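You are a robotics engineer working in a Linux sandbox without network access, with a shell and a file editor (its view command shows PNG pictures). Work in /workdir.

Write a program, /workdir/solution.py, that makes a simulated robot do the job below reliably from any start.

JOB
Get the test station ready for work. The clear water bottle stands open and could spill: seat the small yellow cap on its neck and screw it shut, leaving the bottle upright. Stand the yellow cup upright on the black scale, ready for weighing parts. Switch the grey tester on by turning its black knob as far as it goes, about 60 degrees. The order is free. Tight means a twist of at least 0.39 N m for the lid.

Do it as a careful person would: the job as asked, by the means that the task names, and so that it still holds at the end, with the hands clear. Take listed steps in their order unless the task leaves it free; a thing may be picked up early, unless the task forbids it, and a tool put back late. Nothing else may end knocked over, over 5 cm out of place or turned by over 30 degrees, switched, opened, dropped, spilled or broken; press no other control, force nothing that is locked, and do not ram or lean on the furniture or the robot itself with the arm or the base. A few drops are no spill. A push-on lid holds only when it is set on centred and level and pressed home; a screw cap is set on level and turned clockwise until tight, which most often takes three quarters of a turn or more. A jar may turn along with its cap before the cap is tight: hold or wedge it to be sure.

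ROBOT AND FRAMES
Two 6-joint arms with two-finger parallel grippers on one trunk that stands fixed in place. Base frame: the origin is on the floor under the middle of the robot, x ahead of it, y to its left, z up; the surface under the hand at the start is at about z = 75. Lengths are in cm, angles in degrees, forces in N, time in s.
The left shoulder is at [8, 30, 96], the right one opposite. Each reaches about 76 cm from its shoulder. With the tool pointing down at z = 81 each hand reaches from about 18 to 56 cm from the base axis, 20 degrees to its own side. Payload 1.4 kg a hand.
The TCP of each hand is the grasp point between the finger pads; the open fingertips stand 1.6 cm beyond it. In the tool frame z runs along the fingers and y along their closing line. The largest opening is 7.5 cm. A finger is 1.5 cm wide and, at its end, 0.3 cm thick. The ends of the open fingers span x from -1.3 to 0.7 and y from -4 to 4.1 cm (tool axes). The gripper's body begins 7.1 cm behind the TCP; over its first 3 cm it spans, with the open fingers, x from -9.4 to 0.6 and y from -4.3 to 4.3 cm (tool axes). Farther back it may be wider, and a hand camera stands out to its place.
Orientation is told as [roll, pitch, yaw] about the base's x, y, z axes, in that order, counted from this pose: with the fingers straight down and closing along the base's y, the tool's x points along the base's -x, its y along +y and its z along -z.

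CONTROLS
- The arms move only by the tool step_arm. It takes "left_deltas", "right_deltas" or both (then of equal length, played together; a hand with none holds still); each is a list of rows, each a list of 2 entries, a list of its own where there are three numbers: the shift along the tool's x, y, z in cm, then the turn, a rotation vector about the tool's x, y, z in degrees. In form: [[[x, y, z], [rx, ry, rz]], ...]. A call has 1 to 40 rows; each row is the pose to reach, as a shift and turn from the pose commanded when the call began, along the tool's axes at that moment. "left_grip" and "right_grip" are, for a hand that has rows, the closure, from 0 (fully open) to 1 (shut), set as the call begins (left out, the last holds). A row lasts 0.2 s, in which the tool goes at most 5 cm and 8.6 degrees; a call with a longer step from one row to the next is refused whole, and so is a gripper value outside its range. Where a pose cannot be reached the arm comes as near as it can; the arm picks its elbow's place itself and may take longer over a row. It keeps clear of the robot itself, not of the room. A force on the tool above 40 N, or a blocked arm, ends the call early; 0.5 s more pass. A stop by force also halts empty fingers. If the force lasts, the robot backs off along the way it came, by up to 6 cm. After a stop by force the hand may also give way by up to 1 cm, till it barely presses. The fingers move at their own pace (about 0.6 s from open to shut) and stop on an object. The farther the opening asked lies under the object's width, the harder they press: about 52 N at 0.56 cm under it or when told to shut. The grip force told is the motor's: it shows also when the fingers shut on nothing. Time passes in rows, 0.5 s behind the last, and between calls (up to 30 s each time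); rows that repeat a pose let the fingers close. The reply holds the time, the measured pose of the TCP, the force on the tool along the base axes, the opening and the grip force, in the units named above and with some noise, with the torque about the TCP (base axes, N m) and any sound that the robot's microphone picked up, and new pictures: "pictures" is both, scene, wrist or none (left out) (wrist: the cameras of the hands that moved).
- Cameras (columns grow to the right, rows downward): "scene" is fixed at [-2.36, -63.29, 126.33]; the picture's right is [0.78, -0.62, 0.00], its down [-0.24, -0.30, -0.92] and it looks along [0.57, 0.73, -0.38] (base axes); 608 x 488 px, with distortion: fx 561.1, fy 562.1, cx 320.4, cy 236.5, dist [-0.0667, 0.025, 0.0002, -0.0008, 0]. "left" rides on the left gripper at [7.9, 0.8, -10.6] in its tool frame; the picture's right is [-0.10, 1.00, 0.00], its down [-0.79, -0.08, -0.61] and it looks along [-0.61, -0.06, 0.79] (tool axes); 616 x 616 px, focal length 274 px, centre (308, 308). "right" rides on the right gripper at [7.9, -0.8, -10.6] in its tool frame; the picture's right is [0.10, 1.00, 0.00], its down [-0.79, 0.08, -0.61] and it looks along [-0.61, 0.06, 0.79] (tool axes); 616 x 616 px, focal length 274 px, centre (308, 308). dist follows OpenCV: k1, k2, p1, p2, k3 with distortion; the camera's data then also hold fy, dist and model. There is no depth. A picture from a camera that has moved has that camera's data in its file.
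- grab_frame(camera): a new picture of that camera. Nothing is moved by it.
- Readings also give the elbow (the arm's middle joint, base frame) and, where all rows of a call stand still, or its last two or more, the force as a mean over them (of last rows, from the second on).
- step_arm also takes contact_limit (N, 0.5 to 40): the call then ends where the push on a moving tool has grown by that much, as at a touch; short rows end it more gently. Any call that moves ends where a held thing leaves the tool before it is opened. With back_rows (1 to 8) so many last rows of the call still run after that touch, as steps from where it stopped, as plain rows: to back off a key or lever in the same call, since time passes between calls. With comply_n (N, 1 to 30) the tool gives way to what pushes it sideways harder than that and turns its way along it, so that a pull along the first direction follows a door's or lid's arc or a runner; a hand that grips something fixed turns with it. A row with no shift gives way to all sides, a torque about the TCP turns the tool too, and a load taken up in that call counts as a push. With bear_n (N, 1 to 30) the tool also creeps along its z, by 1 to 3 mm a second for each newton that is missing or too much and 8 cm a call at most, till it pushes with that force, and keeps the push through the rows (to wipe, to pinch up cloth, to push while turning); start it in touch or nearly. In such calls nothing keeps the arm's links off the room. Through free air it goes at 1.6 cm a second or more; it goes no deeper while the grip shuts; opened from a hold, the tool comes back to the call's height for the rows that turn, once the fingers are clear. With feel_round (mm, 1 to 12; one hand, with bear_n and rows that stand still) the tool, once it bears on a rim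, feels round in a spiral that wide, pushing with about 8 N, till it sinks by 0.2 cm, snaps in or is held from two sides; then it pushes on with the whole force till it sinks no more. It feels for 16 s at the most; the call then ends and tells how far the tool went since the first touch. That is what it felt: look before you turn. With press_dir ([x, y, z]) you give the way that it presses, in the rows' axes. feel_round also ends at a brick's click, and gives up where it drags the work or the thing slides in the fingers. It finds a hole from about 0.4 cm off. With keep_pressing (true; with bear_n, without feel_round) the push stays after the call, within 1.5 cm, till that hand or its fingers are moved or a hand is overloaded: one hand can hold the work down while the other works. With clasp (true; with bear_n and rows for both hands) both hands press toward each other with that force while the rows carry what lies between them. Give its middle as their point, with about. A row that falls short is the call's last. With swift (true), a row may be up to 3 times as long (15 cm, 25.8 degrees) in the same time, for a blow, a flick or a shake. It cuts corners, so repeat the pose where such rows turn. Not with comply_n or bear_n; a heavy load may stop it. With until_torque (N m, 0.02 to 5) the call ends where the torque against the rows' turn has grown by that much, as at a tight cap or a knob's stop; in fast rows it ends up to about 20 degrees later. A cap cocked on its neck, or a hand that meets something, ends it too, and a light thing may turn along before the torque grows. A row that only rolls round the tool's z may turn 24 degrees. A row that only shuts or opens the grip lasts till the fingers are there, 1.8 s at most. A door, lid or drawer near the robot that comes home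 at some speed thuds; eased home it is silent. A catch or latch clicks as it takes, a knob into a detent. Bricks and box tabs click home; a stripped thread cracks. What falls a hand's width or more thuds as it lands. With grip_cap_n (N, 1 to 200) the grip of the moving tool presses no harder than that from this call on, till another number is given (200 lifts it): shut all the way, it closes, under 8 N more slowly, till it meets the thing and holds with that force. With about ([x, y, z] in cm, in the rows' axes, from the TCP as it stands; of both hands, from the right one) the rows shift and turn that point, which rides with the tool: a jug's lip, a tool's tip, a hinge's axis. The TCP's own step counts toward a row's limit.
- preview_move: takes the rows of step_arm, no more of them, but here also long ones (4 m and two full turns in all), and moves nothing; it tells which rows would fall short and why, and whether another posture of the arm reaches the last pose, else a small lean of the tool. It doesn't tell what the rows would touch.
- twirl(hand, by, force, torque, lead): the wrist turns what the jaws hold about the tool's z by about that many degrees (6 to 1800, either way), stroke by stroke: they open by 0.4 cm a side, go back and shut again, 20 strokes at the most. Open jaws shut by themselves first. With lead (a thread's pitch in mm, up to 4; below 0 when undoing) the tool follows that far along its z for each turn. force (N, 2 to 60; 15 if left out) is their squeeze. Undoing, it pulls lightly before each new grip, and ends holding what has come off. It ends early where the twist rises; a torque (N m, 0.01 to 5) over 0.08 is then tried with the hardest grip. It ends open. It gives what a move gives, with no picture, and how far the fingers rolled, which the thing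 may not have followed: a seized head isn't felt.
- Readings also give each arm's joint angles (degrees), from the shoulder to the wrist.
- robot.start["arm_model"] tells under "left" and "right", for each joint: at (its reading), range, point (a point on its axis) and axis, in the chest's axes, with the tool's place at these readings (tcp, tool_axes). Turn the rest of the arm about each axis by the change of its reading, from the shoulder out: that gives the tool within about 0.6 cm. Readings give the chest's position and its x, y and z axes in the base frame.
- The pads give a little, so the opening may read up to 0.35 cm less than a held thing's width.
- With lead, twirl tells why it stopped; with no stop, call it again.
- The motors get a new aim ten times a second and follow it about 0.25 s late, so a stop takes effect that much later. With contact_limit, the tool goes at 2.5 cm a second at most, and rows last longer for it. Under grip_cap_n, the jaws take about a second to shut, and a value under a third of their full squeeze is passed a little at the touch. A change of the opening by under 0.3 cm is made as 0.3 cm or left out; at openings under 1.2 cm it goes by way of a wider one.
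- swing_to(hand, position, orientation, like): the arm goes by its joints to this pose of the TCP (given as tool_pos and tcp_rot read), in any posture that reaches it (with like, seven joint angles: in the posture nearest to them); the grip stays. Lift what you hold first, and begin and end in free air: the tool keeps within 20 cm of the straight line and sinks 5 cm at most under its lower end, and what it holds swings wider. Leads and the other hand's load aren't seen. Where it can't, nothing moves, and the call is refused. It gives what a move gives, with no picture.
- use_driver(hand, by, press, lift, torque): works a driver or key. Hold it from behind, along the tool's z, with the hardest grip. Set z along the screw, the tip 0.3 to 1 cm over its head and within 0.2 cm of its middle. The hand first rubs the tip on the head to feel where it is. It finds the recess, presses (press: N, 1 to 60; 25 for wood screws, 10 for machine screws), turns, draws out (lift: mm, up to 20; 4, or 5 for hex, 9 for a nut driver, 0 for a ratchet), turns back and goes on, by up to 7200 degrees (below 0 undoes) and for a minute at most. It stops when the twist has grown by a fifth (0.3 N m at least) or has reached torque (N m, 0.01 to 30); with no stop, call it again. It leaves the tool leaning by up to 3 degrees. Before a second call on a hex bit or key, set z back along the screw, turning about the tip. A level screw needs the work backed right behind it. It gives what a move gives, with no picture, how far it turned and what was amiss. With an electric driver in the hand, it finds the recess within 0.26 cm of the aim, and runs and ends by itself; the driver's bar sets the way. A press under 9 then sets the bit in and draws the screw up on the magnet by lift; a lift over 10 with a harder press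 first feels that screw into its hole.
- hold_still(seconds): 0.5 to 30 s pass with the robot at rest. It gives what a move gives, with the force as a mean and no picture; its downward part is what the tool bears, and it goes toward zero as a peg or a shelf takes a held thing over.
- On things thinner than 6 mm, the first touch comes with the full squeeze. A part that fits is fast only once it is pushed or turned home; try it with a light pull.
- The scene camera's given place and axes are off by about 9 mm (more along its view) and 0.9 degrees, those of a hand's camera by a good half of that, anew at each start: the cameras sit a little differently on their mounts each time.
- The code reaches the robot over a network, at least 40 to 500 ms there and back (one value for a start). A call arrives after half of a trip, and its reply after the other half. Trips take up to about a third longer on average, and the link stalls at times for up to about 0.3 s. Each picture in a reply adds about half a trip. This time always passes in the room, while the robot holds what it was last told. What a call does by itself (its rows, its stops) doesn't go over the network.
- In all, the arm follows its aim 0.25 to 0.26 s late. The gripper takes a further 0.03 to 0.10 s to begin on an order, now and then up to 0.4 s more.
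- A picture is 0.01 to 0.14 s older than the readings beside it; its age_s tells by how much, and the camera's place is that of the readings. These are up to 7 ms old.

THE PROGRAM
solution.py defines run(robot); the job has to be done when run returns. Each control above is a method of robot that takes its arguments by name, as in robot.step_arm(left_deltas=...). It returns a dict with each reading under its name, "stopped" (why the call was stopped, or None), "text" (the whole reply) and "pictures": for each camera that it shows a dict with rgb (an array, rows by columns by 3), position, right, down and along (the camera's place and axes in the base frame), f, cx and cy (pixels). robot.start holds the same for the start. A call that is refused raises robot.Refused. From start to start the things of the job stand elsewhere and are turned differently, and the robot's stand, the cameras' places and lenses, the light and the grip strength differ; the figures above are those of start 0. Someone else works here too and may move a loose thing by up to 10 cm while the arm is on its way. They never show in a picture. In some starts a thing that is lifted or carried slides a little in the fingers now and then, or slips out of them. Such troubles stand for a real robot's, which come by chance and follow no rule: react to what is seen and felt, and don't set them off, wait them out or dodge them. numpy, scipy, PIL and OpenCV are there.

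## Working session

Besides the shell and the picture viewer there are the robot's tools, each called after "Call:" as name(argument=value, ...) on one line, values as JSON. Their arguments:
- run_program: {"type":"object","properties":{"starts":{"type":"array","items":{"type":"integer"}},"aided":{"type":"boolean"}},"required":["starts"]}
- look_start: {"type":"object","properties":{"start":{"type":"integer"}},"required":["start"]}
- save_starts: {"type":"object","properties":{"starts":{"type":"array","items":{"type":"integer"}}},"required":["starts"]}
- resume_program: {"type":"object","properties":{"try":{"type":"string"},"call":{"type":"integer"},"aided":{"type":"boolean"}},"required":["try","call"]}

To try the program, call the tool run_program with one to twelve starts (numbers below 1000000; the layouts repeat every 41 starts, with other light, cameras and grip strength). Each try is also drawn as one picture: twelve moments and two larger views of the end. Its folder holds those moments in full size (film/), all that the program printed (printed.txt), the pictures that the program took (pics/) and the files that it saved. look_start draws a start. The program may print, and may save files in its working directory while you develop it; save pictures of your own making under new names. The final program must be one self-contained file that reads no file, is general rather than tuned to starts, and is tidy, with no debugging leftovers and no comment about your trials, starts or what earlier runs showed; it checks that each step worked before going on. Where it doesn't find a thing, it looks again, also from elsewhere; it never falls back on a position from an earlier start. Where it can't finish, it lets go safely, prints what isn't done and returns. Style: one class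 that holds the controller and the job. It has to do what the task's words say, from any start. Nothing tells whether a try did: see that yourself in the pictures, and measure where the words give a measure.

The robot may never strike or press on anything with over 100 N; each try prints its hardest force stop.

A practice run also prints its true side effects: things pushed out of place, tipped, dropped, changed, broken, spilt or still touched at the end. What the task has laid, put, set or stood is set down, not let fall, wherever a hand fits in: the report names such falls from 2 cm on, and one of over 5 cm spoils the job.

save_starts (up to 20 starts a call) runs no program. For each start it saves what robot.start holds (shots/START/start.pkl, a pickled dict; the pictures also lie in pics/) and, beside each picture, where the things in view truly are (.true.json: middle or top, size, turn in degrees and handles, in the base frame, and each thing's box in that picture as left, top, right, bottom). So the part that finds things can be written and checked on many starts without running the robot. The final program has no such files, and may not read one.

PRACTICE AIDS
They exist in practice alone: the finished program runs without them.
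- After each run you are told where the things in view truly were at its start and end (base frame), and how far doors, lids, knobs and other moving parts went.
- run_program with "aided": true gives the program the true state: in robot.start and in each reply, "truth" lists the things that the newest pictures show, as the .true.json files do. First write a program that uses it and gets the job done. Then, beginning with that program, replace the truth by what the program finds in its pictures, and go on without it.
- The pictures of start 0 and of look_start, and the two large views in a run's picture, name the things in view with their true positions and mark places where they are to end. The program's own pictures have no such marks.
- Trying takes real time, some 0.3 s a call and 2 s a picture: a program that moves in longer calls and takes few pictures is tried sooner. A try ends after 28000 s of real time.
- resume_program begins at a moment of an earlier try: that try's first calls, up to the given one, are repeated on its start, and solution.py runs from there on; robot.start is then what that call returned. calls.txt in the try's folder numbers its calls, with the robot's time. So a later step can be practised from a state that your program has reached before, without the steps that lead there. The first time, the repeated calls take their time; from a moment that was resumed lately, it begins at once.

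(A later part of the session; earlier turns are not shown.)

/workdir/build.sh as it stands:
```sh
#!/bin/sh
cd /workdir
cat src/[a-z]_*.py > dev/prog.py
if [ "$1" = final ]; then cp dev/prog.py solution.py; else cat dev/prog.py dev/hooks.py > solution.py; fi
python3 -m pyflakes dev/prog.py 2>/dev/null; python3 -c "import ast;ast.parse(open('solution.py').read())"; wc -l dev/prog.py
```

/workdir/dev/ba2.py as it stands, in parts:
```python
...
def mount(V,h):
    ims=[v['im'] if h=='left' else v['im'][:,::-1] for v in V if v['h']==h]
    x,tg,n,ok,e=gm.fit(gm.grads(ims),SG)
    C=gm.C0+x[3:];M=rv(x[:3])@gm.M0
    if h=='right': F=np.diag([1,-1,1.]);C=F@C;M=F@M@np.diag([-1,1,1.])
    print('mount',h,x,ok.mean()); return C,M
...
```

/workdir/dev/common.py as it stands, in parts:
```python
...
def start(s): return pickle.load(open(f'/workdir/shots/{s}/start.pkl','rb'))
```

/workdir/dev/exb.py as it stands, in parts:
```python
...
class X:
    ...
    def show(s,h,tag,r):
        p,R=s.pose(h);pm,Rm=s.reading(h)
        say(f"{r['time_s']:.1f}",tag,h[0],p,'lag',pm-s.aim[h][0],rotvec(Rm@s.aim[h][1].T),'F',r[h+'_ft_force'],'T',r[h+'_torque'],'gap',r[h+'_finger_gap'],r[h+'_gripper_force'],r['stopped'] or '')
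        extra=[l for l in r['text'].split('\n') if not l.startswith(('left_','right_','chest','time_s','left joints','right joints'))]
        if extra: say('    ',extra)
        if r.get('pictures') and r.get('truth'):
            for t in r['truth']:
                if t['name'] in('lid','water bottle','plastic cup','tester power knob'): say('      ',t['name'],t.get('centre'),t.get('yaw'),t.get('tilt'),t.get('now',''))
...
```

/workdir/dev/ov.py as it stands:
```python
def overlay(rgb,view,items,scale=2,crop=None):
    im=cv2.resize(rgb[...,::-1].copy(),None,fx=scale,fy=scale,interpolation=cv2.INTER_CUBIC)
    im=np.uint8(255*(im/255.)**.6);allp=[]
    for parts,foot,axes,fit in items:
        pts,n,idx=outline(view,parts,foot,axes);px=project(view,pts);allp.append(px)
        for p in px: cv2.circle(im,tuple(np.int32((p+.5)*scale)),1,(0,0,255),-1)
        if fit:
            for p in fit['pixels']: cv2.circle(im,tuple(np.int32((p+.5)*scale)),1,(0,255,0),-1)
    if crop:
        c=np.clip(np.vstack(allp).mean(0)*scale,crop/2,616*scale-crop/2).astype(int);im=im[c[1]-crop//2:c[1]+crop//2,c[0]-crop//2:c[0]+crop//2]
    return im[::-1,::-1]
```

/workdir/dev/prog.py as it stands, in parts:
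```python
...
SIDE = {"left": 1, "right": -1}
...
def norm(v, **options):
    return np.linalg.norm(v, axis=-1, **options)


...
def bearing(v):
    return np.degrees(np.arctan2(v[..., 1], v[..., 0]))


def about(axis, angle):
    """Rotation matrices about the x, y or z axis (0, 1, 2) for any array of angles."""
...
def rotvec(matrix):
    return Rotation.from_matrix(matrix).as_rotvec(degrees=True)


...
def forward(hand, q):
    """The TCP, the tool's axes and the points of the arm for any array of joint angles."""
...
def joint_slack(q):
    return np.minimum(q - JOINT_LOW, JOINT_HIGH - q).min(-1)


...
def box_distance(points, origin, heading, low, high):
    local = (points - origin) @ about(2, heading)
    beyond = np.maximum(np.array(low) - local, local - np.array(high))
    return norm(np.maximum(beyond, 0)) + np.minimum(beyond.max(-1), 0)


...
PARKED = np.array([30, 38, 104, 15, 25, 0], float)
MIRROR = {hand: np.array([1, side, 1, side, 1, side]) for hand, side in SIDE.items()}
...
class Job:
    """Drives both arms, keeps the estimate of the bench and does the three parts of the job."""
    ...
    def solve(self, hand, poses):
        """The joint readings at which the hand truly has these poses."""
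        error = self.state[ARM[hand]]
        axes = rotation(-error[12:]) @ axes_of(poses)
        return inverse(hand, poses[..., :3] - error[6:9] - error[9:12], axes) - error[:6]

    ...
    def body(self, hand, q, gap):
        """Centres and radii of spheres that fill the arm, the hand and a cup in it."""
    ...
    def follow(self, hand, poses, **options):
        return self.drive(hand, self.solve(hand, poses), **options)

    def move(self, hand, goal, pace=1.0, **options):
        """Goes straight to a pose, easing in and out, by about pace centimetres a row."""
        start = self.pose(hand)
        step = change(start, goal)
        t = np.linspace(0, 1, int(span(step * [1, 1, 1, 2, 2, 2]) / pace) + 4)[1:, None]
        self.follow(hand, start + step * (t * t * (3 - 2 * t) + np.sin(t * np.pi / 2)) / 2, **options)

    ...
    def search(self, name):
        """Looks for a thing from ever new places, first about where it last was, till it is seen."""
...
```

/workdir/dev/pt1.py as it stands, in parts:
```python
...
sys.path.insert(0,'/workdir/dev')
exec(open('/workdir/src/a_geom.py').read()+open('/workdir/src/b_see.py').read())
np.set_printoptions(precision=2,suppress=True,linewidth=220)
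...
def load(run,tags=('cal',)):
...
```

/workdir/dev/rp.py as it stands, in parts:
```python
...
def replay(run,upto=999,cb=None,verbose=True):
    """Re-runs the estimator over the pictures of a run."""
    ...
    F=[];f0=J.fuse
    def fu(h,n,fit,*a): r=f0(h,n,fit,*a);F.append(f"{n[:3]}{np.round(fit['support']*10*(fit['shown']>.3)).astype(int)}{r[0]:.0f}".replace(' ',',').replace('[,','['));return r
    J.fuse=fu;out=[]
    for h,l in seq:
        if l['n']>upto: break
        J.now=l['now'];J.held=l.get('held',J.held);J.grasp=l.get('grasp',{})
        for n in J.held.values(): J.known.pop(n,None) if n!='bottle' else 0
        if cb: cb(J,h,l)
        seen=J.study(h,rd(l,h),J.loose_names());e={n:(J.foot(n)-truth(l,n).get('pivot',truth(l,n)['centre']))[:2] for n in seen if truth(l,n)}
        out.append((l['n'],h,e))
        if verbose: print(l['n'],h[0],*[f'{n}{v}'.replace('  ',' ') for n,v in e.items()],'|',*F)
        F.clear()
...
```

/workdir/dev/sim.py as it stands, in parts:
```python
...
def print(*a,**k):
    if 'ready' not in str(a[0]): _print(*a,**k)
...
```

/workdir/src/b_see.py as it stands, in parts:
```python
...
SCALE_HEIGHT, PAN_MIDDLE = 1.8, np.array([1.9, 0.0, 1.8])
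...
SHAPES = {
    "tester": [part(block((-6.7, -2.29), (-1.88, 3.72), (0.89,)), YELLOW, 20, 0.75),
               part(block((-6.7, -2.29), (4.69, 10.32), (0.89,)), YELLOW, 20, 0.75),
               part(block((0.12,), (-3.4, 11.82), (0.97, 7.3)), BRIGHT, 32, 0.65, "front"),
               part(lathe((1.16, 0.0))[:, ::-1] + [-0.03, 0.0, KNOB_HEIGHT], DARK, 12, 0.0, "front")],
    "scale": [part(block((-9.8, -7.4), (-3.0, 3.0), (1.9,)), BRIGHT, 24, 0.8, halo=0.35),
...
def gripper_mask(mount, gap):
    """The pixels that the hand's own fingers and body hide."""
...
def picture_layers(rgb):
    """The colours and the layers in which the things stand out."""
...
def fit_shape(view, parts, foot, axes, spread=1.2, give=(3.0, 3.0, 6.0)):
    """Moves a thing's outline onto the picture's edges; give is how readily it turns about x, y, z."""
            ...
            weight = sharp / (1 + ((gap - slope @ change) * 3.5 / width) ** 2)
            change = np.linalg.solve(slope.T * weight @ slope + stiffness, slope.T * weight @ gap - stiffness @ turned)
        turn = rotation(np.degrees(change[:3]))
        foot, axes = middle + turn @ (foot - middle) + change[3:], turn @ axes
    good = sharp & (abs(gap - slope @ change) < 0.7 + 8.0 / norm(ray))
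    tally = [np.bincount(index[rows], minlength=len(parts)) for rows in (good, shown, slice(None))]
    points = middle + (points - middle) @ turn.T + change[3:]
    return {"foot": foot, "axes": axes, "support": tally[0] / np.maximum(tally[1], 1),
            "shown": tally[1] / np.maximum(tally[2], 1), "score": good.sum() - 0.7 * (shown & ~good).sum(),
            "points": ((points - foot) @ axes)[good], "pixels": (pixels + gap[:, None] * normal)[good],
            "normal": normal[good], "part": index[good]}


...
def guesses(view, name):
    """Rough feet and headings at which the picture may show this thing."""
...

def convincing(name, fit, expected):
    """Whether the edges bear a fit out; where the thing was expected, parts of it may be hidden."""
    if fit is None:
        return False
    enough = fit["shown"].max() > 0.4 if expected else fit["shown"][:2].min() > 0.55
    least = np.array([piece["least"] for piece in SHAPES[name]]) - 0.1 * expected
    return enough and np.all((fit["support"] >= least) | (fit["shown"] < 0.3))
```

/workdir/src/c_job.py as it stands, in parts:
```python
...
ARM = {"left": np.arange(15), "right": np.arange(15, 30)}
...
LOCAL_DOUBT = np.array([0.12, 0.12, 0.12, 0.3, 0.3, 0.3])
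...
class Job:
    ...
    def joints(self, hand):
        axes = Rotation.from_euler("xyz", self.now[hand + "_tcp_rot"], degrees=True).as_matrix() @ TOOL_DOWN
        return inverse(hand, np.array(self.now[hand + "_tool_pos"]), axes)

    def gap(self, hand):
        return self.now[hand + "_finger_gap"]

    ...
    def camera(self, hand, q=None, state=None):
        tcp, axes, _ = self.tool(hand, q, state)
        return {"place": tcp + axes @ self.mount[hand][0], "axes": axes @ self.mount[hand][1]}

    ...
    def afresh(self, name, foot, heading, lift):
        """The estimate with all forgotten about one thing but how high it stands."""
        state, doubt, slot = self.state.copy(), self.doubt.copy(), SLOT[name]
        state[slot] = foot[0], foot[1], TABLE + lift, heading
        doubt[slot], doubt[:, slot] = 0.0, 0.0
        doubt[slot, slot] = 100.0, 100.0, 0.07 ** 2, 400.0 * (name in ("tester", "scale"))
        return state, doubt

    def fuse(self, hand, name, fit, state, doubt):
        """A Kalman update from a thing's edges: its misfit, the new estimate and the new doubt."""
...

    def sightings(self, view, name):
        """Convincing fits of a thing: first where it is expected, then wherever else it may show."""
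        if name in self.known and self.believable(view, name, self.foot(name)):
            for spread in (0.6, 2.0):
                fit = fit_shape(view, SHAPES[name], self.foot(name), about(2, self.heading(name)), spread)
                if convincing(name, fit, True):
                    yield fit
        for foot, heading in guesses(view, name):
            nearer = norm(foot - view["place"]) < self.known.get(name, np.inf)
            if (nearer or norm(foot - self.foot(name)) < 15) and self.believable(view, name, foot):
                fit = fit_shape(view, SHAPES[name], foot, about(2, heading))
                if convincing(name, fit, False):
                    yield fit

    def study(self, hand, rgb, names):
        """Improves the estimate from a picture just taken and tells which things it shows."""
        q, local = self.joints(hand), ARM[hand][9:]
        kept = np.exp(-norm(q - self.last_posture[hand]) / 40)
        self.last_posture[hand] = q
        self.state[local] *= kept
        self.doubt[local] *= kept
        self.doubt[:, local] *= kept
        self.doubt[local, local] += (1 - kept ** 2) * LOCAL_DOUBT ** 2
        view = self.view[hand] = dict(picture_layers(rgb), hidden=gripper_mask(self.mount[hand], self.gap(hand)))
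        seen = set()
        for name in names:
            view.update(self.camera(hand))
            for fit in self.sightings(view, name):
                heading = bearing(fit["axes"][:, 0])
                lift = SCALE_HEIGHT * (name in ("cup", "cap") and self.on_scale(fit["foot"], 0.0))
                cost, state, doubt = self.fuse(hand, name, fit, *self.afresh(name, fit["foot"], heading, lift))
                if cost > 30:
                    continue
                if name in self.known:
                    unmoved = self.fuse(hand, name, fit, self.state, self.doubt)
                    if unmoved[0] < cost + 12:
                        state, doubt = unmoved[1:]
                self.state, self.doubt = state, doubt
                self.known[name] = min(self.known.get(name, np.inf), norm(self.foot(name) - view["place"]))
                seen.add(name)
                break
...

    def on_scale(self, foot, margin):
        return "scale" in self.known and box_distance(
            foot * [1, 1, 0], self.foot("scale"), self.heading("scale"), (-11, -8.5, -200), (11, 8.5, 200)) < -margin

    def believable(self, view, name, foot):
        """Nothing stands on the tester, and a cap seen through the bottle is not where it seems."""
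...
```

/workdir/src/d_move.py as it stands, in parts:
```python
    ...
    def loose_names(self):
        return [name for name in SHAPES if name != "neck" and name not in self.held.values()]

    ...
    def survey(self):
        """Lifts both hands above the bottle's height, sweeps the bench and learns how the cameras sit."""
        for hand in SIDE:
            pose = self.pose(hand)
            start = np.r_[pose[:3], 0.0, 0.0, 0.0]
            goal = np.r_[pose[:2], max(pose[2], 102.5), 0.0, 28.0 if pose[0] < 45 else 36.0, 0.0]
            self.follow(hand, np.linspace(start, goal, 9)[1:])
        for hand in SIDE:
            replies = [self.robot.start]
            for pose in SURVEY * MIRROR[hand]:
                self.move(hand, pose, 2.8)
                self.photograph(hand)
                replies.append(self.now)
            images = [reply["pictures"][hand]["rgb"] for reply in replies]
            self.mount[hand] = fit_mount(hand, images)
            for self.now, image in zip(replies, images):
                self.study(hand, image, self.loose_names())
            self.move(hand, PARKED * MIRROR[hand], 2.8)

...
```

View /tmp/a.png

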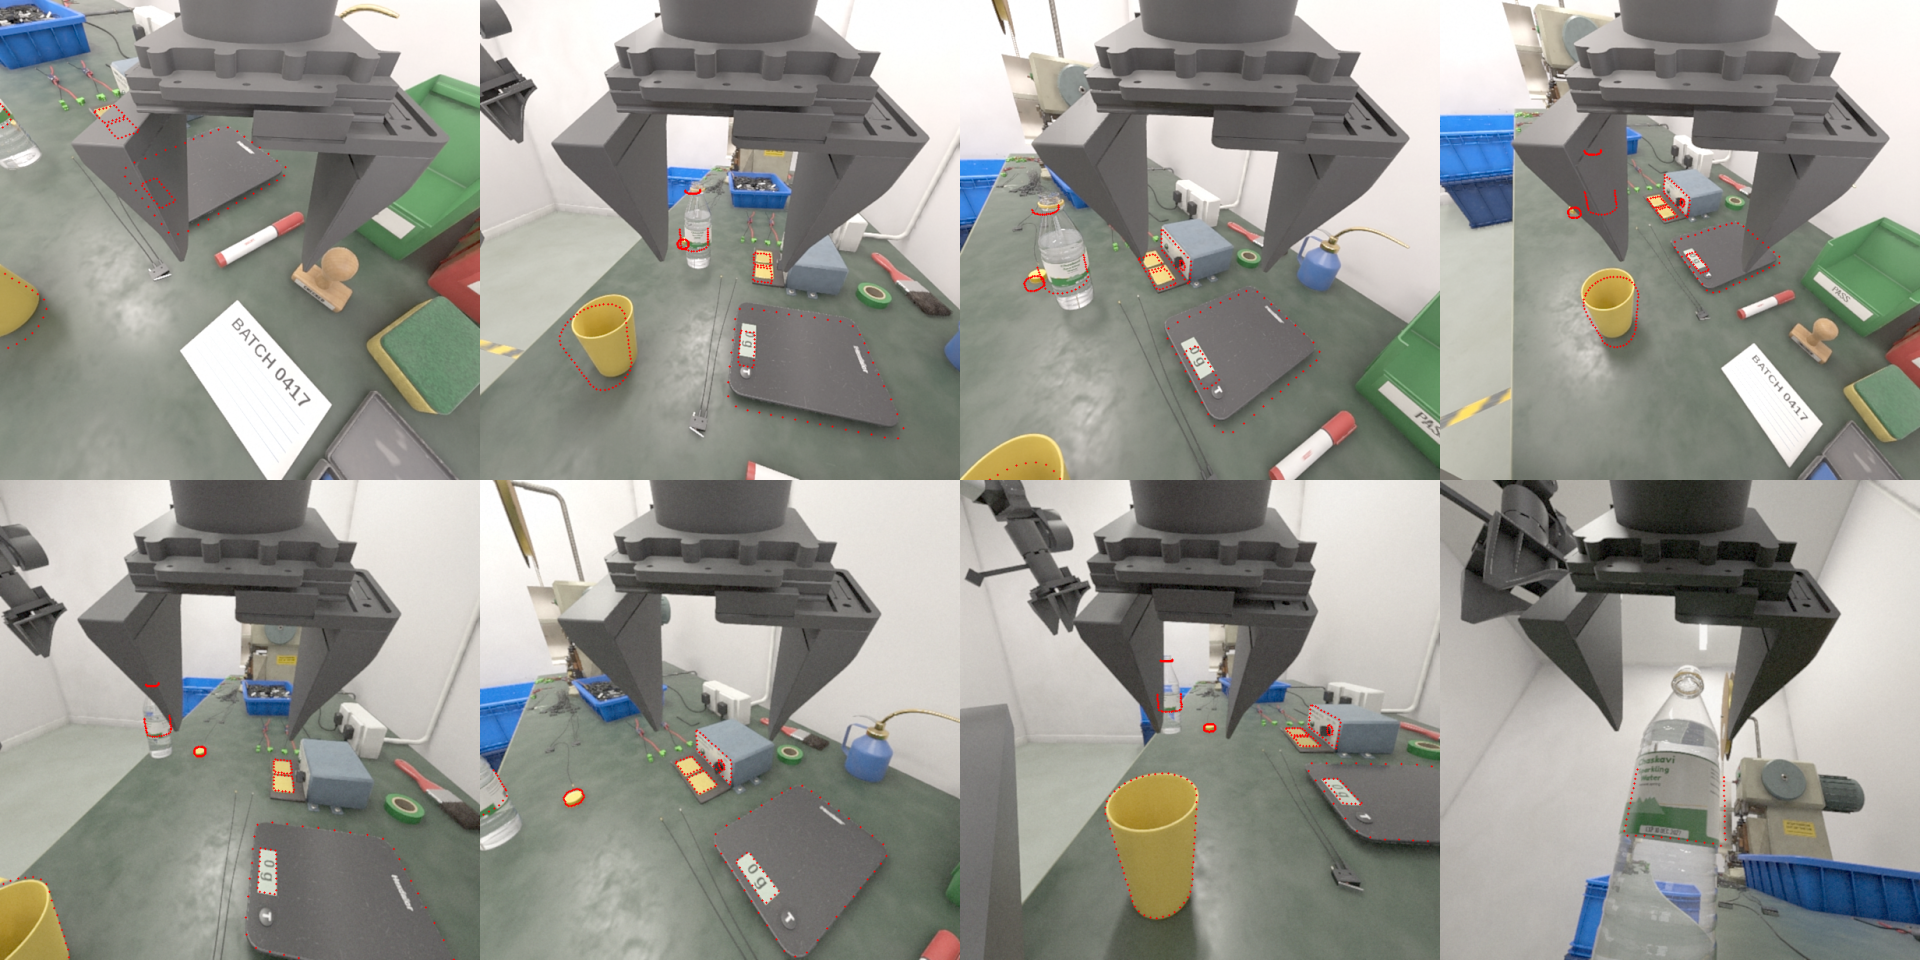

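```bash
cd /workdir && export OMP_NUM_THREADS=1; python3 - <<'E'
p='src/b_see.py';s=open(p).read()
a=s.index('def convincing(')
s=s[:a]+'''def trust(name, fit):
    """2 where the edges show a thing beyond doubt, 1 where they only bear out what was expected, else 0."""
    if fit is None:
        return 0
    shown, least = fit["shown"], np.array([piece["least"] for piece in SHAPES[name]])
    spare = np.where(shown < 0.3, 1.0, fit["support"] - least).min()
    if name == "bottle":
        whole, partly = shown[1] > 0.55 and (shown[0] > 0.55 or fit["range"] < 22), shown[0] > 0.55 or shown[1] > 0.85
    else:
        whole, partly = shown[:2].min() > 0.55, shown.max() > 0.4
    return 2 if whole and spare >= 0 else int(partly and spare >= -0.1)
'''
s=s.replace('''"score": good.sum() - 0.7 * (shown & ~good).sum(),''','''"range": norm(ray),''')
open(p,'w').write(s)
p='src/c_job.py';s=open(p).read()
a=s.index('    def sightings(');b=s.index('    def on_scale(')
s=s[:a]+'''    def sightings(self, view, name):
        """Fits of a thing: first where it is expected, then wherever else it may show."""
        if name in self.known and self.believable(view, name, self.foot(name)):
            for spread in (0.6, 2.0):
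                fit = fit_shape(view, SHAPES[name], self.foot(name), about(2, self.heading(name)), spread)
                if trust(name, fit):
                    yield fit
        for foot, heading in guesses(view, name):
            nearer = norm(foot - view["place"]) < self.known.get(name, np.inf)
            if (nearer or norm(foot - self.foot(name)) < 15) and self.believable(view, name, foot):
                fit = fit_shape(view, SHAPES[name], foot, about(2, heading))
                if trust(name, fit) == 2:
                    yield fit

    def accept(self, hand, name, fit):
        """Takes a fit into the estimate if it agrees with it; only one beyond doubt may show a thing moved."""
        lift = SCALE_HEIGHT * (name in ("cup", "cap") and self.on_scale(fit["foot"], 0.0))
        moved = self.fuse(hand, name, fit, *self.afresh(name, fit["foot"], bearing(fit["axes"][:, 0]), lift))
        unmoved = self.fuse(hand, name, fit, self.state, self.doubt) if name in self.known else (np.inf,)
        cost, *estimate = moved if trust(name, fit) == 2 and moved[0] + 14 < unmoved[0] else unmoved
        if cost > 15 * trust(name, fit) + 14 * (moved[0] < 30 and trust(name, fit) == 2 and cost == unmoved[0]):
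            return False
        self.state, self.doubt = estimate
        self.known[name] = min(self.known.get(name, np.inf), fit["range"])
        return True

    def study(self, hand, rgb, names, wary=False):
        """Improves the estimate from a picture just taken, the sure sightings first, and tells which things it shows."""
        q, local = self.joints(hand), ARM[hand][9:]
        kept = np.exp(-norm(q - self.last_posture[hand]) / 40)
        self.last_posture[hand] = q
        self.state[local] *= kept
        self.doubt[local] *= kept
        self.doubt[:, local] *= kept
        self.doubt[local, local] += (1 - kept ** 2) * LOCAL_DOUBT ** 2
        view = self.view[hand] = dict(picture_layers(rgb), hidden=gripper_mask(self.mount[hand], self.gap(hand)))
        seen, unsure = set(), []
        for name in names:
            view.update(self.camera(hand))
            for fit in self.sightings(view, name):
                if trust(name, fit) < 2:
                    unsure.append((name, fit))
                elif self.accept(hand, name, fit):
                    seen.add(name)
                    break
        for name, fit in unsure:
            if not wary and name not in seen and self.accept(hand, name, fit):
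                seen.add(name)
        view.update(self.camera(hand))
        return seen

'''+s[b:]
open(p,'w').write(s)
p='src/d_move.py';s=open(p).read()
s=s.replace("self.study(hand, image, self.loose_names())","self.study(hand, image, self.loose_names(), wary=True)").replace("if convincing(name, fit, True):","if trust(name, fit):")
open(p,'w').write(s)
p='dev/rp.py';s=open(p).read()
s=s.replace("J.loose_names());e=","J.loose_names(),wary=len(out)<12);e=")
s=s.replace("""F.append(f"{n[:3]}{np.round(fit['support']*10*(fit['shown']>.3)).astype(int)}{r[0]:.0f}".replace(' ',',').replace('[,','['));return r""","""F.append(f"/{r[0]:.0f}" if a[0] is J.state else f" {n[:3]}{'?' if trust(n,fit)<2 else ''}:"+''.join(str(min(9,int(x*10))) if y>.3 else '-' for x,y in zip(fit['support'],fit['shown']))+f":{r[0]:.0f}");return r""").replace("'|',*F)","'|',''.join(F))")
s=s.replace("print(l['n'],h[0],*[f'{n}{v}'.replace('  ',' ') for n,v in e.items()]","print(l['n'],h[0],*[f'{n[:3]}({v[0]:.1f},{v[1]:.1f})' for n,v in e.items()]")
open(p,'w').write(s)
E
./build.sh; cat > /tmp/r1.py <<'E'
exec(open('/workdir/dev/rp.py').read())
for s,u in ((205,52),(221,66),(233,52),(231,69)):
    print('###',s);replay(s,u)
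E
python3 /tmp/r1.py
```

```text
1307 dev/prog.py
### 205
0 l cap(0.9,0.1) |  cap:9:1
4 l | 
6 l cap(0.6,-0.6) |  cap:9:1/2
8 l cap(0.2,-0.0) cup(0.2,-0.2) sca(0.3,-0.3) bot(0.2,-0.1) |  sca:98:4 cup:9:1 bot:988:4 cap:9:1/2
10 l cap(0.2,0.1) sca(0.4,-0.0) bot(0.2,0.0) |  sca:99:3/3 bot:996:2/3 cap:9:1/1
12 l cup(0.3,-0.2) bot(0.2,0.1) |  cup:9:1/1 bot:996:3/3 cap:9:1/1
0 r | 
15 r | 
17 r sca(0.2,0.1) |  sca:99:7/7
19 r tes(0.1,0.2) cup(0.0,0.0) sca(0.1,0.1) bot(0.1,0.1) |  tes:99--:4 sca:99:5/6 cup:9:3/4 bot:996:6/6
21 r sca(0.1,0.0) bot(0.1,0.1) |  sca:99:4/4 bot:995:6/7 cap:9:6/8
23 r tes(0.1,0.1) cup(0.1,0.0) sca(0.1,0.0) |  tes:9998:4/4 sca:99:2/4 cup:9:2/3
27 r tes(0.1,0.1) cap(0.1,0.1) cup(0.1,-0.0) sca(0.1,0.1) |  tes:9996:7/8 cup:9:10/12 cap:9:2/6 sca?:9-:2/2
29 r tes(0.1,0.1) cap(0.1,0.1) cup(0.1,-0.0) sca(0.1,0.1) |  tes:9895:5/10 cup:9:5/5 cap:9:3/4 sca?:9-:1/1
33 r sca(0.1,0.1) |  sca?:9-:3/10
36 r tes(0.1,0.0) |  tes:99--:3/6 sca?:77:16/20
38 r tes(0.2,0.5) |  tes:99--:4/35
43 r tes(0.3,0.2) |  tes:99--:2/24
48 l bot(0.2,-0.0) |  bot:-79:6/7
51 l bot(0.2,0.0) |  cap:9:34/42 cap:9:35/41 cap:9:34/42 bot?:-59:3/10
### 221
0 l | 
4 l | 
6 l bot(0.5,-0.3) |  bot:995:8
8 l tes(0.0,-0.1) cup(0.0,-0.1) sca(-0.1,-0.1) bot(-0.0,-0.0) |  tes:9998:7 sca:99:7 cup:9:3 bot:996:8/9
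10 l tes(0.0,0.0) cap(-0.0,-0.0) sca(0.0,-0.0) bot(-0.1,-0.0) |  tes:9997:4/5 sca:99:4/5 bot:996:4/4 cap:9:1
12 l tes(0.0,0.1) cap(-0.0,0.0) cup(0.1,-0.1) sca(0.0,0.1) |  tes:999-:4/4 sca:98:3/3 cup:9:2/3 cap:9:1/1
0 r | 
15 r | 
17 r sca(0.1,0.2) |  sca:97:7/7
19 r tes(-0.1,0.3) sca(-0.0,0.2) |  tes:99--:2/3 sca:98:4/6
21 r tes(-0.0,0.2) cap(-0.1,0.1) sca(0.0,0.1) |  tes:9998:3/4 sca:99:4/5 cap:9:2/2
23 r tes(-0.0,0.2) cup(0.0,-0.2) sca(0.0,0.1) |  tes:9997:5/5 sca:99:3/3 cup:9:2/3 cap:9:3/4
27 r tes(-0.0,0.2) cup(0.0,-0.2) sca(0.0,0.1) |  cup:9:5/7 cap:9:8/9 tes?:7696:4/5 sca?:98:3/3
29 r tes(0.0,0.2) cup(0.0,-0.2) sca(0.1,0.1) |  cup:9:5/6 cap:9:5/6 tes?:7695:4/5 sca?:98:3/5
35 r tes(0.0,0.2) sca(0.1,0.1) |  tes?:7695:4/5 sca?:99:2/3
38 r tes(0.1,0.2) |  tes:99--:7/8
40 r tes(0.1,0.2) |  tes:99--:5/7 sca?:97:15/16 sca?:97:15/16
48 r tes(0.1,0.2) cup(0.1,0.1) sca(0.1,0.1) |  tes:99--:4/6 cup:9:5 sca?:77:10/11
53 r tes(0.1,0.3) |  tes:9997:7/14 sca?:99:9/15 sca?:99:9/16
57 r tes(0.1,0.3) |  tes:9995:8/14
62 r tes(0.1,0.3) |  tes:9895:5/10 sca?:99:9/25 sca?:99:9/25
65 r bot(-0.1,0.2) |  bot:-78:11/12
### 233
0 l cap(-0.3,-0.4) |  cap:9:1
4 l | 
6 l cap(-0.1,-0.2) |  cap:9:1/1
8 l tes(-0.3,-0.0) cap(-0.1,-0.0) cup(-0.2,0.2) bot(-0.3,0.1) |  tes:9998:4 cup:9:1 bot:998:2 cap:9:1/1
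10 l tes(-0.3,-0.2) cap(-0.1,-0.1) sca(-0.4,-0.1) bot(-0.3,-0.0) |  tes:9996:4/6 sca:98:3 bot:998:3/3 cap:9:2/2
12 l cup(-0.2,0.1) bot(-0.3,-0.0) |  cup:9:1/1 bot:986:2/2
0 r | 
15 r | 
17 r sca(0.1,0.2) |  sca:98:5/5
19 r tes(0.0,0.1) cup(-0.0,0.1) sca(0.0,0.0) bot(0.0,0.0) |  tes:99--:3/3 sca:99:4/5 cup:9:4/4 bot:995:6/8
21 r tes(0.0,0.1) sca(0.0,0.0) bot(0.0,0.0) |  tes:9999:3/3 sca:99:3/3 bot:996:3/3
23 r tes(0.0,0.0) cup(-0.0,0.1) sca(0.0,0.0) |  tes:9999:4/4 sca:99:3/3 cup:9:3/4
27 r tes(0.1,0.1) cup(0.0,0.0) bot(0.0,-0.0) |  tes:9996:6/8 cup:9:10/12 bot?:-96:4/4
29 r tes(0.1,0.1) cup(0.0,0.0) |  tes:9896:6/9 cup:9:6/6
33 r tes(0.1,0.1) |  tes:9895:5/10
36 r tes(0.1,0.0) |  tes:99--:4/7
38 r tes(0.1,0.0) |  tes:99--:4/14
44 r tes(0.1,0.0) cup(0.0,-0.1) |  tes:99--:3/4 cup:9:2
49 l cup(0.1,-0.3) bot(0.3,-0.1) |  cup:9:8/20 bot:-69:12/20 sca?:95:12/21 sca?:95:12/21
51 l cup(0.1,-0.2) bot(0.2,-0.0) |  bot:-79:6/12 cup?:7:10/10
### 231
0 l | 
4 l | 
6 l | 
8 l cup(2.1,-0.5) bot(0.1,0.5) |  cup:9:5 bot:998:3
10 l cap(0.4,-0.1) sca(0.8,-0.0) |  sca:98:7 cap:9:1
12 l tes(0.3,-0.3) cup(0.2,-0.3) |  tes:9995:5 cup:9:3/3 cap:9:2/3
0 r cap(0.5,-0.2) cup(0.0,-0.0) |  cup:9:4/6 cap:9:7/9
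15 r | 
17 r sca(0.1,-0.1) |  sca:99:5/6
19 r tes(-0.1,-0.2) cup(-0.0,-0.1) sca(-0.1,-0.1) |  tes:99--:5/7 sca:99:6/7 cup:9:5/7 cap:9:4/6
21 r tes(-0.1,-0.2) sca(-0.1,-0.1) |  tes:9997:5/5 sca:99:4/4 cap:9:3/3
23 r tes(-0.1,-0.2) cup(-0.0,-0.1) |  tes:9995:7/8 sca:99:4/4 cup:9:2/2
27 r tes(-0.1,-0.2) cup(0.0,-0.1) sca(-0.1,-0.1) |  sca:99:4/6 cup:9:2/2 tes?:8-95:7/7
31 r tes(-0.0,-0.2) cup(0.0,-0.1) sca(-0.1,-0.1) |  sca:87:5/6 cup:9:5/5 tes?:8-96:9/10
35 r sca(-0.1,-0.1) bot(0.2,-0.1) |  cap:9:4/6 sca?:77:5/6 bot?:-76:3/4
38 r tes(-0.0,-0.2) sca(-0.1,-0.1) |  tes:99--:5/7 sca?:96:11/11
40 r tes(-0.0,-0.2) |  tes:99--:3/11 sca?:95:9/20 sca?:95:9/20
46 r tes(-0.0,-0.2) cup(-0.1,-0.2) |  tes:99--:2/8 cup:9:3 sca?:98:26/31 sca?:98:26/31
50 r tes(0.1,-0.1) |  tes:7995:14/22 sca?:99:9/36 sca?:99:9/36
55 r tes(0.1,-0.1) |  tes:8795:10/12
61 r tes(0.1,-0.1) |  tes:7897:13/18 sca?:99:9/28 sca?:99:9/29
65 r cap(1.3,0.7) bot(0.2,-0.2) |  bot:-89:26/33 cap:9:23/60
68 r bot(0.3,-0.1) |  bot:-89:8/19 cap?:8:40/51 cap?:8:40/51
```

```bash
cd /workdir && python3 - <<'E'
p='src/c_job.py';s=open(p).read()
a=s.index("        cost, *estimate = moved if");b=s.index("        self.known[name] = min(self.known.get(name, np.inf), fit")
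s=s[:a]+'''        agrees = unmoved[0] < moved[0] + 7 * trust(name, fit)
        if moved[0] > 15 * trust(name, fit) or not (agrees or trust(name, fit) == 2):
            return False
        _, self.state, self.doubt = unmoved if agrees else moved
'''+s[b:]
open(p,'w').write(s)
E
./build.sh; cat dev/prog.py > solution.py; cat >> solution.py <<'E'
import pickle
def run(robot):
    J=Job(robot);out=[]
    for hand in SIDE:
        pose=J.pose(hand);J.follow(hand,np.linspace(np.r_[pose[:3],0,0,0],np.r_[pose[:2],103,0,28,0],9)[1:]);J.move(hand,PARKED*MIRROR[hand],2.8)
    rng=np.random.default_rng(1)
    for k in range(260):
        hand='right' if k%2 else 'left'
        while True:
            p=np.r_[rng.uniform(15,45),rng.uniform(-25,35),rng.uniform(80,108),rng.uniform(-100,60),rng.uniform(20,88),rng.uniform(-20,20)]*MIRROR[hand]
            q=J.solve(hand,p)
            if joint_slack(q)>3:
                c,r=J.body(hand,q,7.5)
                if (np.minimum(norm(c[:,:2])-8,box_distance(c,0.,0.,(-12,-43,0),(14,43,88))+4)-r).min()<9: break
        t0,a0,_=forward(hand,J.aim[hand]);Q=np.linspace(J.aim[hand],q,6)[1:];t,a,_=forward(hand,Q)
        r=robot.preview_move(**{hand+'_deltas':np.stack([(t-t0)@a0,rotvec(a0.T@a)],1).tolist()})
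        out.append((hand,Q,r['text']))
    pickle.dump(out,open('probe.pkl','wb'));print(J.now['text'][-200:])
E
```

```text
1307 dev/prog.py
```

Call:
run_program(starts=[233,205], aided=true)

```text
start 233: the program ran to its end; ended at 73 s after 264 calls; force stops 0; side effects: none; picture: runs/022_start233/film.png
truly, at the start (base frame, cm): plastic cup middle [33.6, -3.2, 80.0], turned -34.0 degrees; bench scale pan top [62.8, -23.2, 76.8], turned -135.0 degrees; tester power knob middle [74.2, -6.6, 79.0], turned to 0.0 degrees (shut 0.0, open 60.0); water bottle middle [53.1, 2.8, 85.6], turned 2.0 degrees; rubber stamp middle [43.8, -39.6, 78.9], turned -125.0 degrees; batch card middle [33.9, -32.5, 75.1], turned -131.0 degrees; marker pen middle [49.5, -32.5, 75.9], turned -50.0 degrees; test switch lever middle [42.5, -21.2, 75.3], turned to -0.0 degrees (shut 0.0, open 16.0); test switch middle [43.5, -20.2, 75.3], turned -135.0 degrees; bench scale tare button middle [51.5, -19.7, 76.9], slid to -0.0 (shut 0.0, open 0.2); sponge middle [38.2, -49.5, 76.6]; ink pad middle [25.3, -42.6, 75.8], turned -135.0 degrees; bench scale middle [61.5, -21.9, 75.9], turned -135.0 degrees; switch wire middle [54.2, -10.7, 75.1]; switch wire middle [52.9, -9.4, 75.1]; lid middle [62.9, 20.5, 75.6], turned -135.0 degrees
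truly, at the end (base frame, cm): plastic cup middle [33.6, -3.2, 80.0], turned -34.0 degrees; bench scale pan top [62.8, -23.2, 76.8], turned -135.0 degrees; tester power knob middle [74.2, -6.6, 79.0], turned to 0.0 degrees (shut 0.0, open 60.0); water bottle middle [53.1, 2.8, 85.6], turned 2.0 degrees; ink pad middle [25.3, -42.6, 75.8], turned -135.0 degrees; batch card middle [33.9, -32.5, 75.1], turned -131.0 degrees; rubber stamp middle [43.8, -39.6, 78.9], turned -125.0 degrees; sponge middle [38.2, -49.5, 76.6]; pliers middle [24.0, -54.0, 75.8], turned -40.0 degrees; marker pen middle [49.5, -32.5, 75.9], turned -50.0 degrees; test switch lever middle [42.5, -21.2, 75.3], turned to -0.0 degrees (shut 0.0, open 16.0); test switch middle [43.5, -20.2, 75.3], turned -135.0 degrees; bench scale tare button middle [51.5, -19.7, 76.9], slid to -0.0 (shut 0.0, open 0.2); parts bin middle [49.1, -66.1, 81.2], turned -135.0 degrees; parts bin middle [61.9, -53.4, 81.2], turned -135.0 degrees; bench scale middle [61.5, -21.9, 75.9], turned -135.0 degrees
truly, parts that move: tester power knob turns from 0 (shut) to 60 (open) degrees: 0 at the start, 0 to 0 on the way, 0 at the end; test switch lever turns from 0 (shut) to 16 (open) degrees: -0 at the start, -0 to -0 on the way, -0 at the end; bench scale tare button slides from 0 (shut) to 2 (open) mm: -0 at the start, -0 to -0 on the way, -0 at the end
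]
right_elbow: [0.8, -28.2, 121.29]
right joints allow a turn about the tool's z of: [130.0, -120.0]
chest position: [-0.01, 0.0, 95.99]
chest axes: [[1.0, 0.0, 0.0], [0.0, 1.0, 0.0], [0.0, 0.0, 1.0]]

start 205: the program ran to its end; ended at 113 s after 264 calls; force stops 0; side effects: none; picture: runs/022_start205/film.png
truly, at the start (base frame, cm): plastic cup middle [36.9, -5.9, 80.0], turned -5.0 degrees; bench scale pan top [62.8, -23.2, 76.8], turned -135.0 degrees; tester power knob middle [74.2, -6.6, 79.0], turned to 0.0 degrees (shut 0.0, open 60.0); water bottle middle [60.7, 9.7, 85.6], turned -34.0 degrees; rubber stamp middle [43.8, -39.6, 78.9], turned -125.0 degrees; batch card middle [33.9, -32.5, 75.1], turned -131.0 degrees; marker pen middle [49.5, -32.5, 75.9], turned -50.0 degrees; test switch lever middle [42.5, -21.2, 75.3], turned to -0.0 degrees (shut 0.0, open 16.0); test switch middle [43.5, -20.2, 75.3], turned -135.0 degrees; sponge middle [38.2, -49.5, 76.6]; ink pad middle [25.3, -42.6, 75.8], turned -135.0 degrees; bench scale middle [61.5, -21.9, 75.9], turned -135.0 degrees; switch wire middle [54.2, -10.7, 75.1]; lid middle [62.9, 20.5, 75.6], turned -135.0 degrees; switch wire middle [52.9, -9.4, 75.1]; parts bin middle [61.9, -53.4, 81.2], turned -135.0 degrees
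truly, at the end (base frame, cm): plastic cup middle [36.9, -5.9, 80.0], turned -5.0 degrees; bench scale pan top [62.8, -23.2, 76.8], turned -135.0 degrees; tester power knob middle [74.2, -6.6, 79.0], turned to 0.0 degrees (shut 0.0, open 60.0); water bottle middle [60.7, 9.7, 85.6], turned -34.0 degrees; ink pad middle [25.3, -42.6, 75.8], turned -135.0 degrees; batch card middle [33.9, -32.5, 75.1], turned -131.0 degrees; rubber stamp middle [43.8, -39.6, 78.9], turned -125.0 degrees; sponge middle [38.2, -49.5, 76.6]; pliers middle [24.0, -54.0, 75.8], turned -40.0 degrees; marker pen middle [49.5, -32.5, 75.9], turned -50.0 degrees; test switch lever middle [42.5, -21.2, 75.3], turned to -0.0 degrees (shut 0.0, open 16.0); test switch middle [43.5, -20.2, 75.3], turned -135.0 degrees; bench scale tare button middle [51.5, -19.7, 76.9], slid to -0.0 (shut 0.0, open 0.2); parts bin middle [49.1, -66.1, 81.2], turned -135.0 degrees; parts bin middle [61.9, -53.4, 81.2], turned -135.0 degrees; bench scale middle [61.5, -21.9, 75.9], turned -135.0 degrees
truly, parts that move: tester power knob turns from 0 (shut) to 60 (open) degrees: 0 at the start, 0 to 0 on the way, 0 at the end; test switch lever turns from 0 (shut) to 16 (open) degrees: -0 at the start, -0 to -0 on the way, -0 at the end; top bench pedestal drawer slides from 0 (shut) to 455 (open) mm: 0 at the start, 0 to 0 on the way, 0 at the end; bench scale tare button slides from 0 (shut) to 2 (open) mm: -0 at the start, -0 to -0 on the way, -0 at the end
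21.39]
right joints allow a turn about the tool's z of: [130.0, -120.0]
chest position: [0.01, 0.01, 95.98]
chest axes: [[1.0, 0.0, 0.0], [0.0, 1.0, 0.0], [0.0, 0.0, 1.0]]
head pan, tilt: [-3.0, 55.0]
```

```bash
cd /workdir && export OMP_NUM_THREADS=1; cat > /tmp/p2.py <<'E'
exec(open('/workdir/dev/rp.py').read())
import re,collections
from scipy.optimize import differential_evolution
d=pickle.load(open('/workdir/shots/28/start.pkl','rb'));J=Job(types.SimpleNamespace(start=d))
for s in (233,205):
    out=pickle.load(open(f'/workdir/runs/022_start{s}/probe.pkl','rb'))
    print(collections.Counter(re.sub(r'[\d.]+','#',t)[:150] for _,_,t in out).most_common(8))
    C=[];Y=[]
    for h,Q,t in out:
        m=re.search(r'short: rows? ([\d, to-]+)',t);first=int(re.search(r'\d+',m.group(1)).group()) if m else 6
        if m and 'body' not in t: continue
        for k in range(min(first,5)):
            c,r=J.body(h,Q[k],7.5);C.append(c*[1,SIDE[h],1]);Y.append(k+1==first)
    C=np.array(C);Y=np.array(Y);print(len(Y),Y.sum())
    def dist(x): return (box_distance(C,0.,0.,(-12,-x[1],0),(x[0],x[1],x[2]))-r).min(1)
    def loss(x):
        dd=dist(x)-x[3];return np.maximum(dd[Y]+.5,0).sum()*2+np.maximum(.5-dd[~Y],0).sum()
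    res=differential_evolution(loss,[(-5,20),(0,30),(80,140),(0,10)],seed=0,maxiter=40,tol=1e-3);dd=dist(res.x)
    print(res.x,res.fun,np.sort(dd[Y])[-8:],np.sort(dd[~Y])[:12])
    old=(box_distance(C,0.,0.,(-12,-43,0),(14,43,88))-r).min(1);print('old',np.sort(old[Y])[-8:],np.sort(old[~Y])[:8])
E
python3 /tmp/p2.py
```

```text
[('every row is in reach', 210), ("right hand would fall short: row # (row #: the arm would meet the robot's body; short by # cm and # degrees; no clear posture reaches the last pose fr", 23), ("left hand would fall short: row # (row #: the arm would meet the robot's body; short by # cm and # degrees; no clear posture reaches the last pose fro", 17), ("left hand would fall short: row #, # (row #: the arm would meet the robot's body; short by # cm and # degrees; no clear posture reaches the last pose ", 4), ("right hand would fall short: row #, # (row #: the arm would meet the robot's body; short by # cm and # degrees; no clear posture reaches the last pose", 3), ("left hand would fall short: row # (row #: the arm would meet the robot's body; short by # cm and # degrees; another posture of the arm reaches the las", 1), ("right hand would fall short: row # (row #: the arm would meet the robot's body; short by # cm and # degrees; another posture of the arm reaches the la", 1), ('right hand would fall short: row # (row #: the arm would meet the other arm; short by # cm and # degrees; no clear posture reaches the last pose from ', 1)]
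1288 49
[15.44 29.39 83.79  2.14] 86.00395484055146 [2.99 3.65 3.87 7.35 8.46 8.74 8.82 9.52] [1.66 1.74 2.04 2.21 2.22 2.23 2.25 2.36 2.36 2.45 2.46 2.49]
old [2.55 2.89 2.96 4.5  4.61 4.63 5.31 6.12] [-2.18 -1.99 -1.86 -1.72 -1.67 -1.19 -1.19 -1.17]
[('every row is in reach', 210), ("right hand would fall short: row # (row #: the arm would meet the robot's body; short by # cm and # degrees; no clear posture reaches the last pose fr", 23), ("left hand would fall short: row # (row #: the arm would meet the robot's body; short by # cm and # degrees; no clear posture reaches the last pose fro", 17), ("left hand would fall short: row #, # (row #: the arm would meet the robot's body; short by # cm and # degrees; no clear posture reaches the last pose ", 4), ("right hand would fall short: row #, # (row #: the arm would meet the robot's body; short by # cm and # degrees; no clear posture reaches the last pose", 3), ("left hand would fall short: row # (row #: the arm would meet the robot's body; short by # cm and # degrees; another posture of the arm reaches the las", 1), ("right hand would fall short: row # (row #: the arm would meet the robot's body; short by # cm and # degrees; another posture of the arm reaches the la", 1), ('right hand would fall short: row # (row #: the arm would meet the other arm; short by # cm and # degrees; no clear posture reaches the last pose from ', 1)]
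1288 49
[15.44 29.6  83.79  2.13] 85.98922031824284 [2.98 3.65 3.86 7.35 8.45 8.73 8.82 9.52] [1.65 1.74 2.03 2.21 2.22 2.22 2.25 2.35 2.35 2.45 2.45 2.48]
old [2.55 2.89 2.96 4.5  4.61 4.62 5.31 6.12] [-2.18 -1.99 -1.86 -1.72 -1.67 -1.19 -1.19 -1.17]
```

View /workdir/runs/021_start205/film.png

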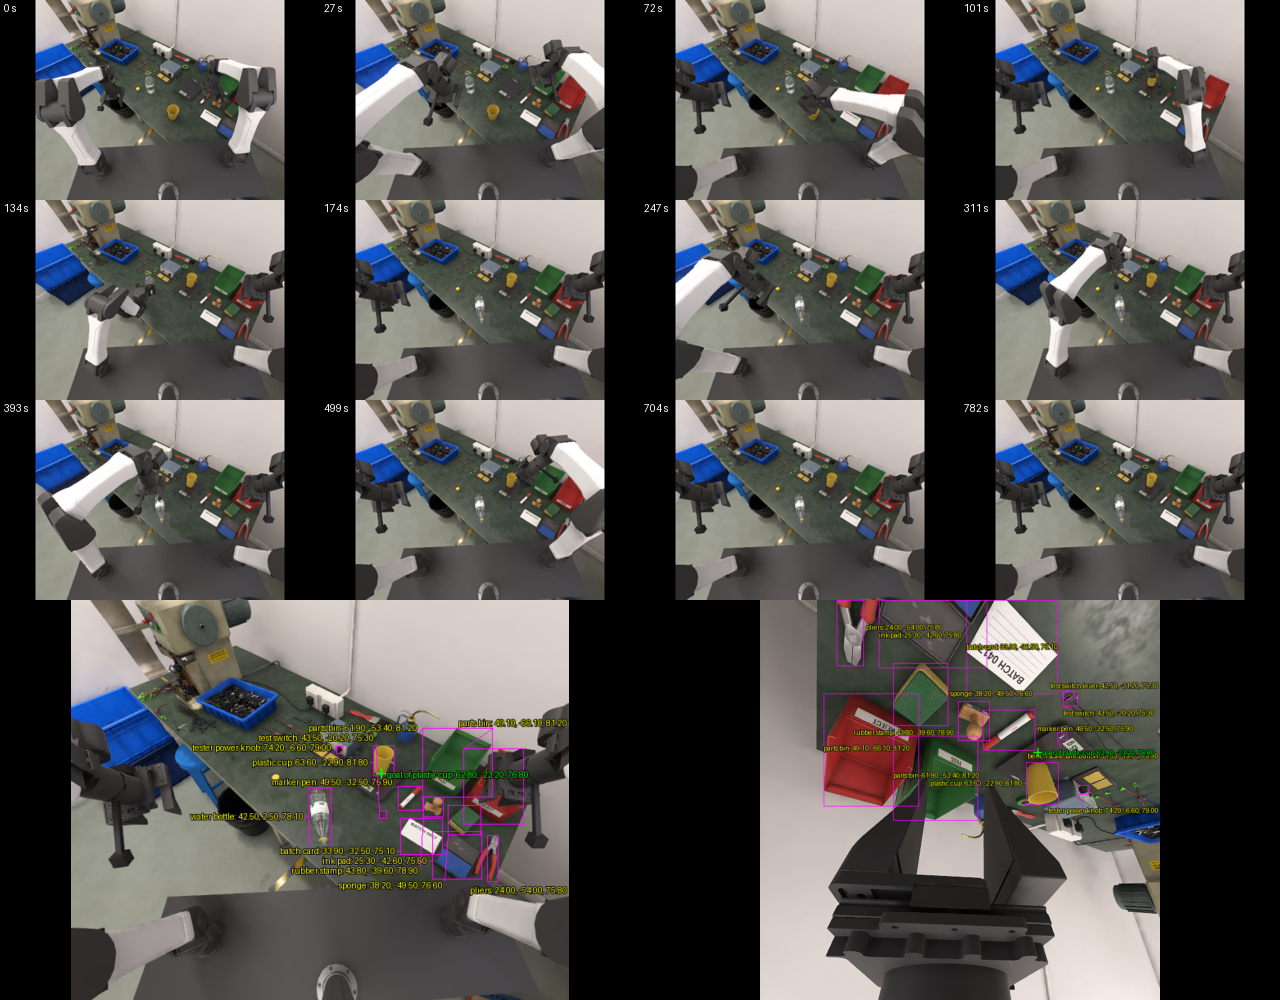

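```bash
cd /workdir && export OMP_NUM_THREADS=1; cat > /tmp/p3.py <<'E'
exec(open('/workdir/dev/rp.py').read())
import re,collections
from scipy.optimize import differential_evolution
d=pickle.load(open('/workdir/shots/28/start.pkl','rb'));J=Job(types.SimpleNamespace(start=d))
out=pickle.load(open(f'/workdir/runs/022_start233/probe.pkl','rb'))
C=[];Y=[];S=[]
for h,Q,t in out:
    m=re.search(r'short: rows? ([\d, to-]+)',t);first=int(re.search(r'\d+',m.group(1)).group()) if m else 6
    if m and 'body' not in t: continue
    for k in range(min(first,5)):
        c,r=J.body(h,Q[k],7.5);C.append(c*[1,SIDE[h],1]);Y.append(k+1==first)
        S.append(float(re.search(r'short by ([\d.]+)',t).group(1)) if Y[-1] else 0)
C=np.array(C);Y=np.array(Y);S=np.array(S)
keep=np.ones(len(r),bool);keep[-10:-7]=False
def dist(x): return np.minimum(box_distance(C,0.,0.,(-12,-43,0),(x[0],43,x[1])),box_distance(C,0.,0.,(-12,-x[3],0),(x[2],x[3],x[4])))[:,keep]-r[keep]
def loss(x):
    dd=dist(x).min(1);return np.maximum(dd[Y]+.2,0).sum()*4+np.maximum(.2-dd[~Y],0).sum()
res=differential_evolution(loss,[(5,22),(75,100),(-5,20),(0,30),(80,140)],seed=0,maxiter=50,tol=1e-3);D=dist(res.x);dd=D.min(1)
print(res.x,res.fun,np.sort(dd[Y])[-8:],np.sort(dd[~Y])[:12])
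for i in np.flatnonzero(Y)[np.argsort(-dd[Y])][:14]: print(round(dd[i],1),S[i],D[i].argmin(),C[i,keep][D[i].argmin()],'wrist',C[i,-2],'tip',C[i,0])
print(len(r))
E
python3 /tmp/p3.py
```

```text
[ 17.16  85.29   2.5   28.51 112.28] 31.768685632163297 [-0.27 -0.2  -0.2  -0.2  -0.02  0.25  0.96  1.25] [-4.97 -2.29 -2.1  -1.03 -0.9  -0.66 -0.57 -0.56 -0.53 -0.5  -0.46 -0.32]
1.2 2.4 46 [  3.53  32.33 116.45] wrist [ 17.33  19.33 108.72] tip [23.91 18.03 91.01]
1.0 1.9 42 [ 5.06 24.24 96.15] wrist [  9.66  20.25 108.4 ] tip [19.21 20.5  92.06]
0.2 0.7 41 [  5.94  16.9  102.84] wrist [  7.18  17.16 102.3 ] tip [21.66 17.42 90.1 ]
-0.0 3.5 46 [  4.2   30.65 115.83] wrist [ 21.25  24.53 105.15] tip [23.52 18.39 87.39]
-0.2 1.3 42 [ 18.56 -11.69  81.89] wrist [19.13 -9.82 95.43] tip [30.62 -3.18 81.92]
-0.2 3.4 46 [  3.36  30.82 115.81] wrist [ 20.72  25.45 105.97] tip [24.93 29.93 88.06]
-0.2 0.9 42 [10.76  5.84 86.69] wrist [13.93  1.51 99.28] tip [24.91  1.08 83.85]
-0.3 1.1 42 [18.49 -9.1  83.05] wrist [21.12 -8.35 96.46] tip [28.6   1.61 82.2 ]
-0.5 5.2 48 [  4.91  30.76 109.85] wrist [ 12.83  25.2  104.52] tip [22.76 21.46 88.83]
-0.6 2.5 0 [ 14.73 -11.52  85.08] wrist [ 20.33  -6.41 102.43] tip [ 14.73 -11.52  85.08]
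-0.6 0.8 42 [18.15 11.2  85.55] wrist [20.14 12.78 98.99] tip [27.91  0.25 87.12]
-0.7 1.1 42 [ 7.01  3.68 86.18] wrist [12.72  4.32 98.6 ] tip [19.68  9.94 81.91]
-0.7 3.5 42 [18.01 38.49 76.42] wrist [18.77 40.95 89.86] tip [24.58 25.45 80.66]
-0.7 2.1 42 [18.01 15.04 83.15] wrist [16.31 16.02 96.69] tip [31.58 20.93 86.63]
55
```

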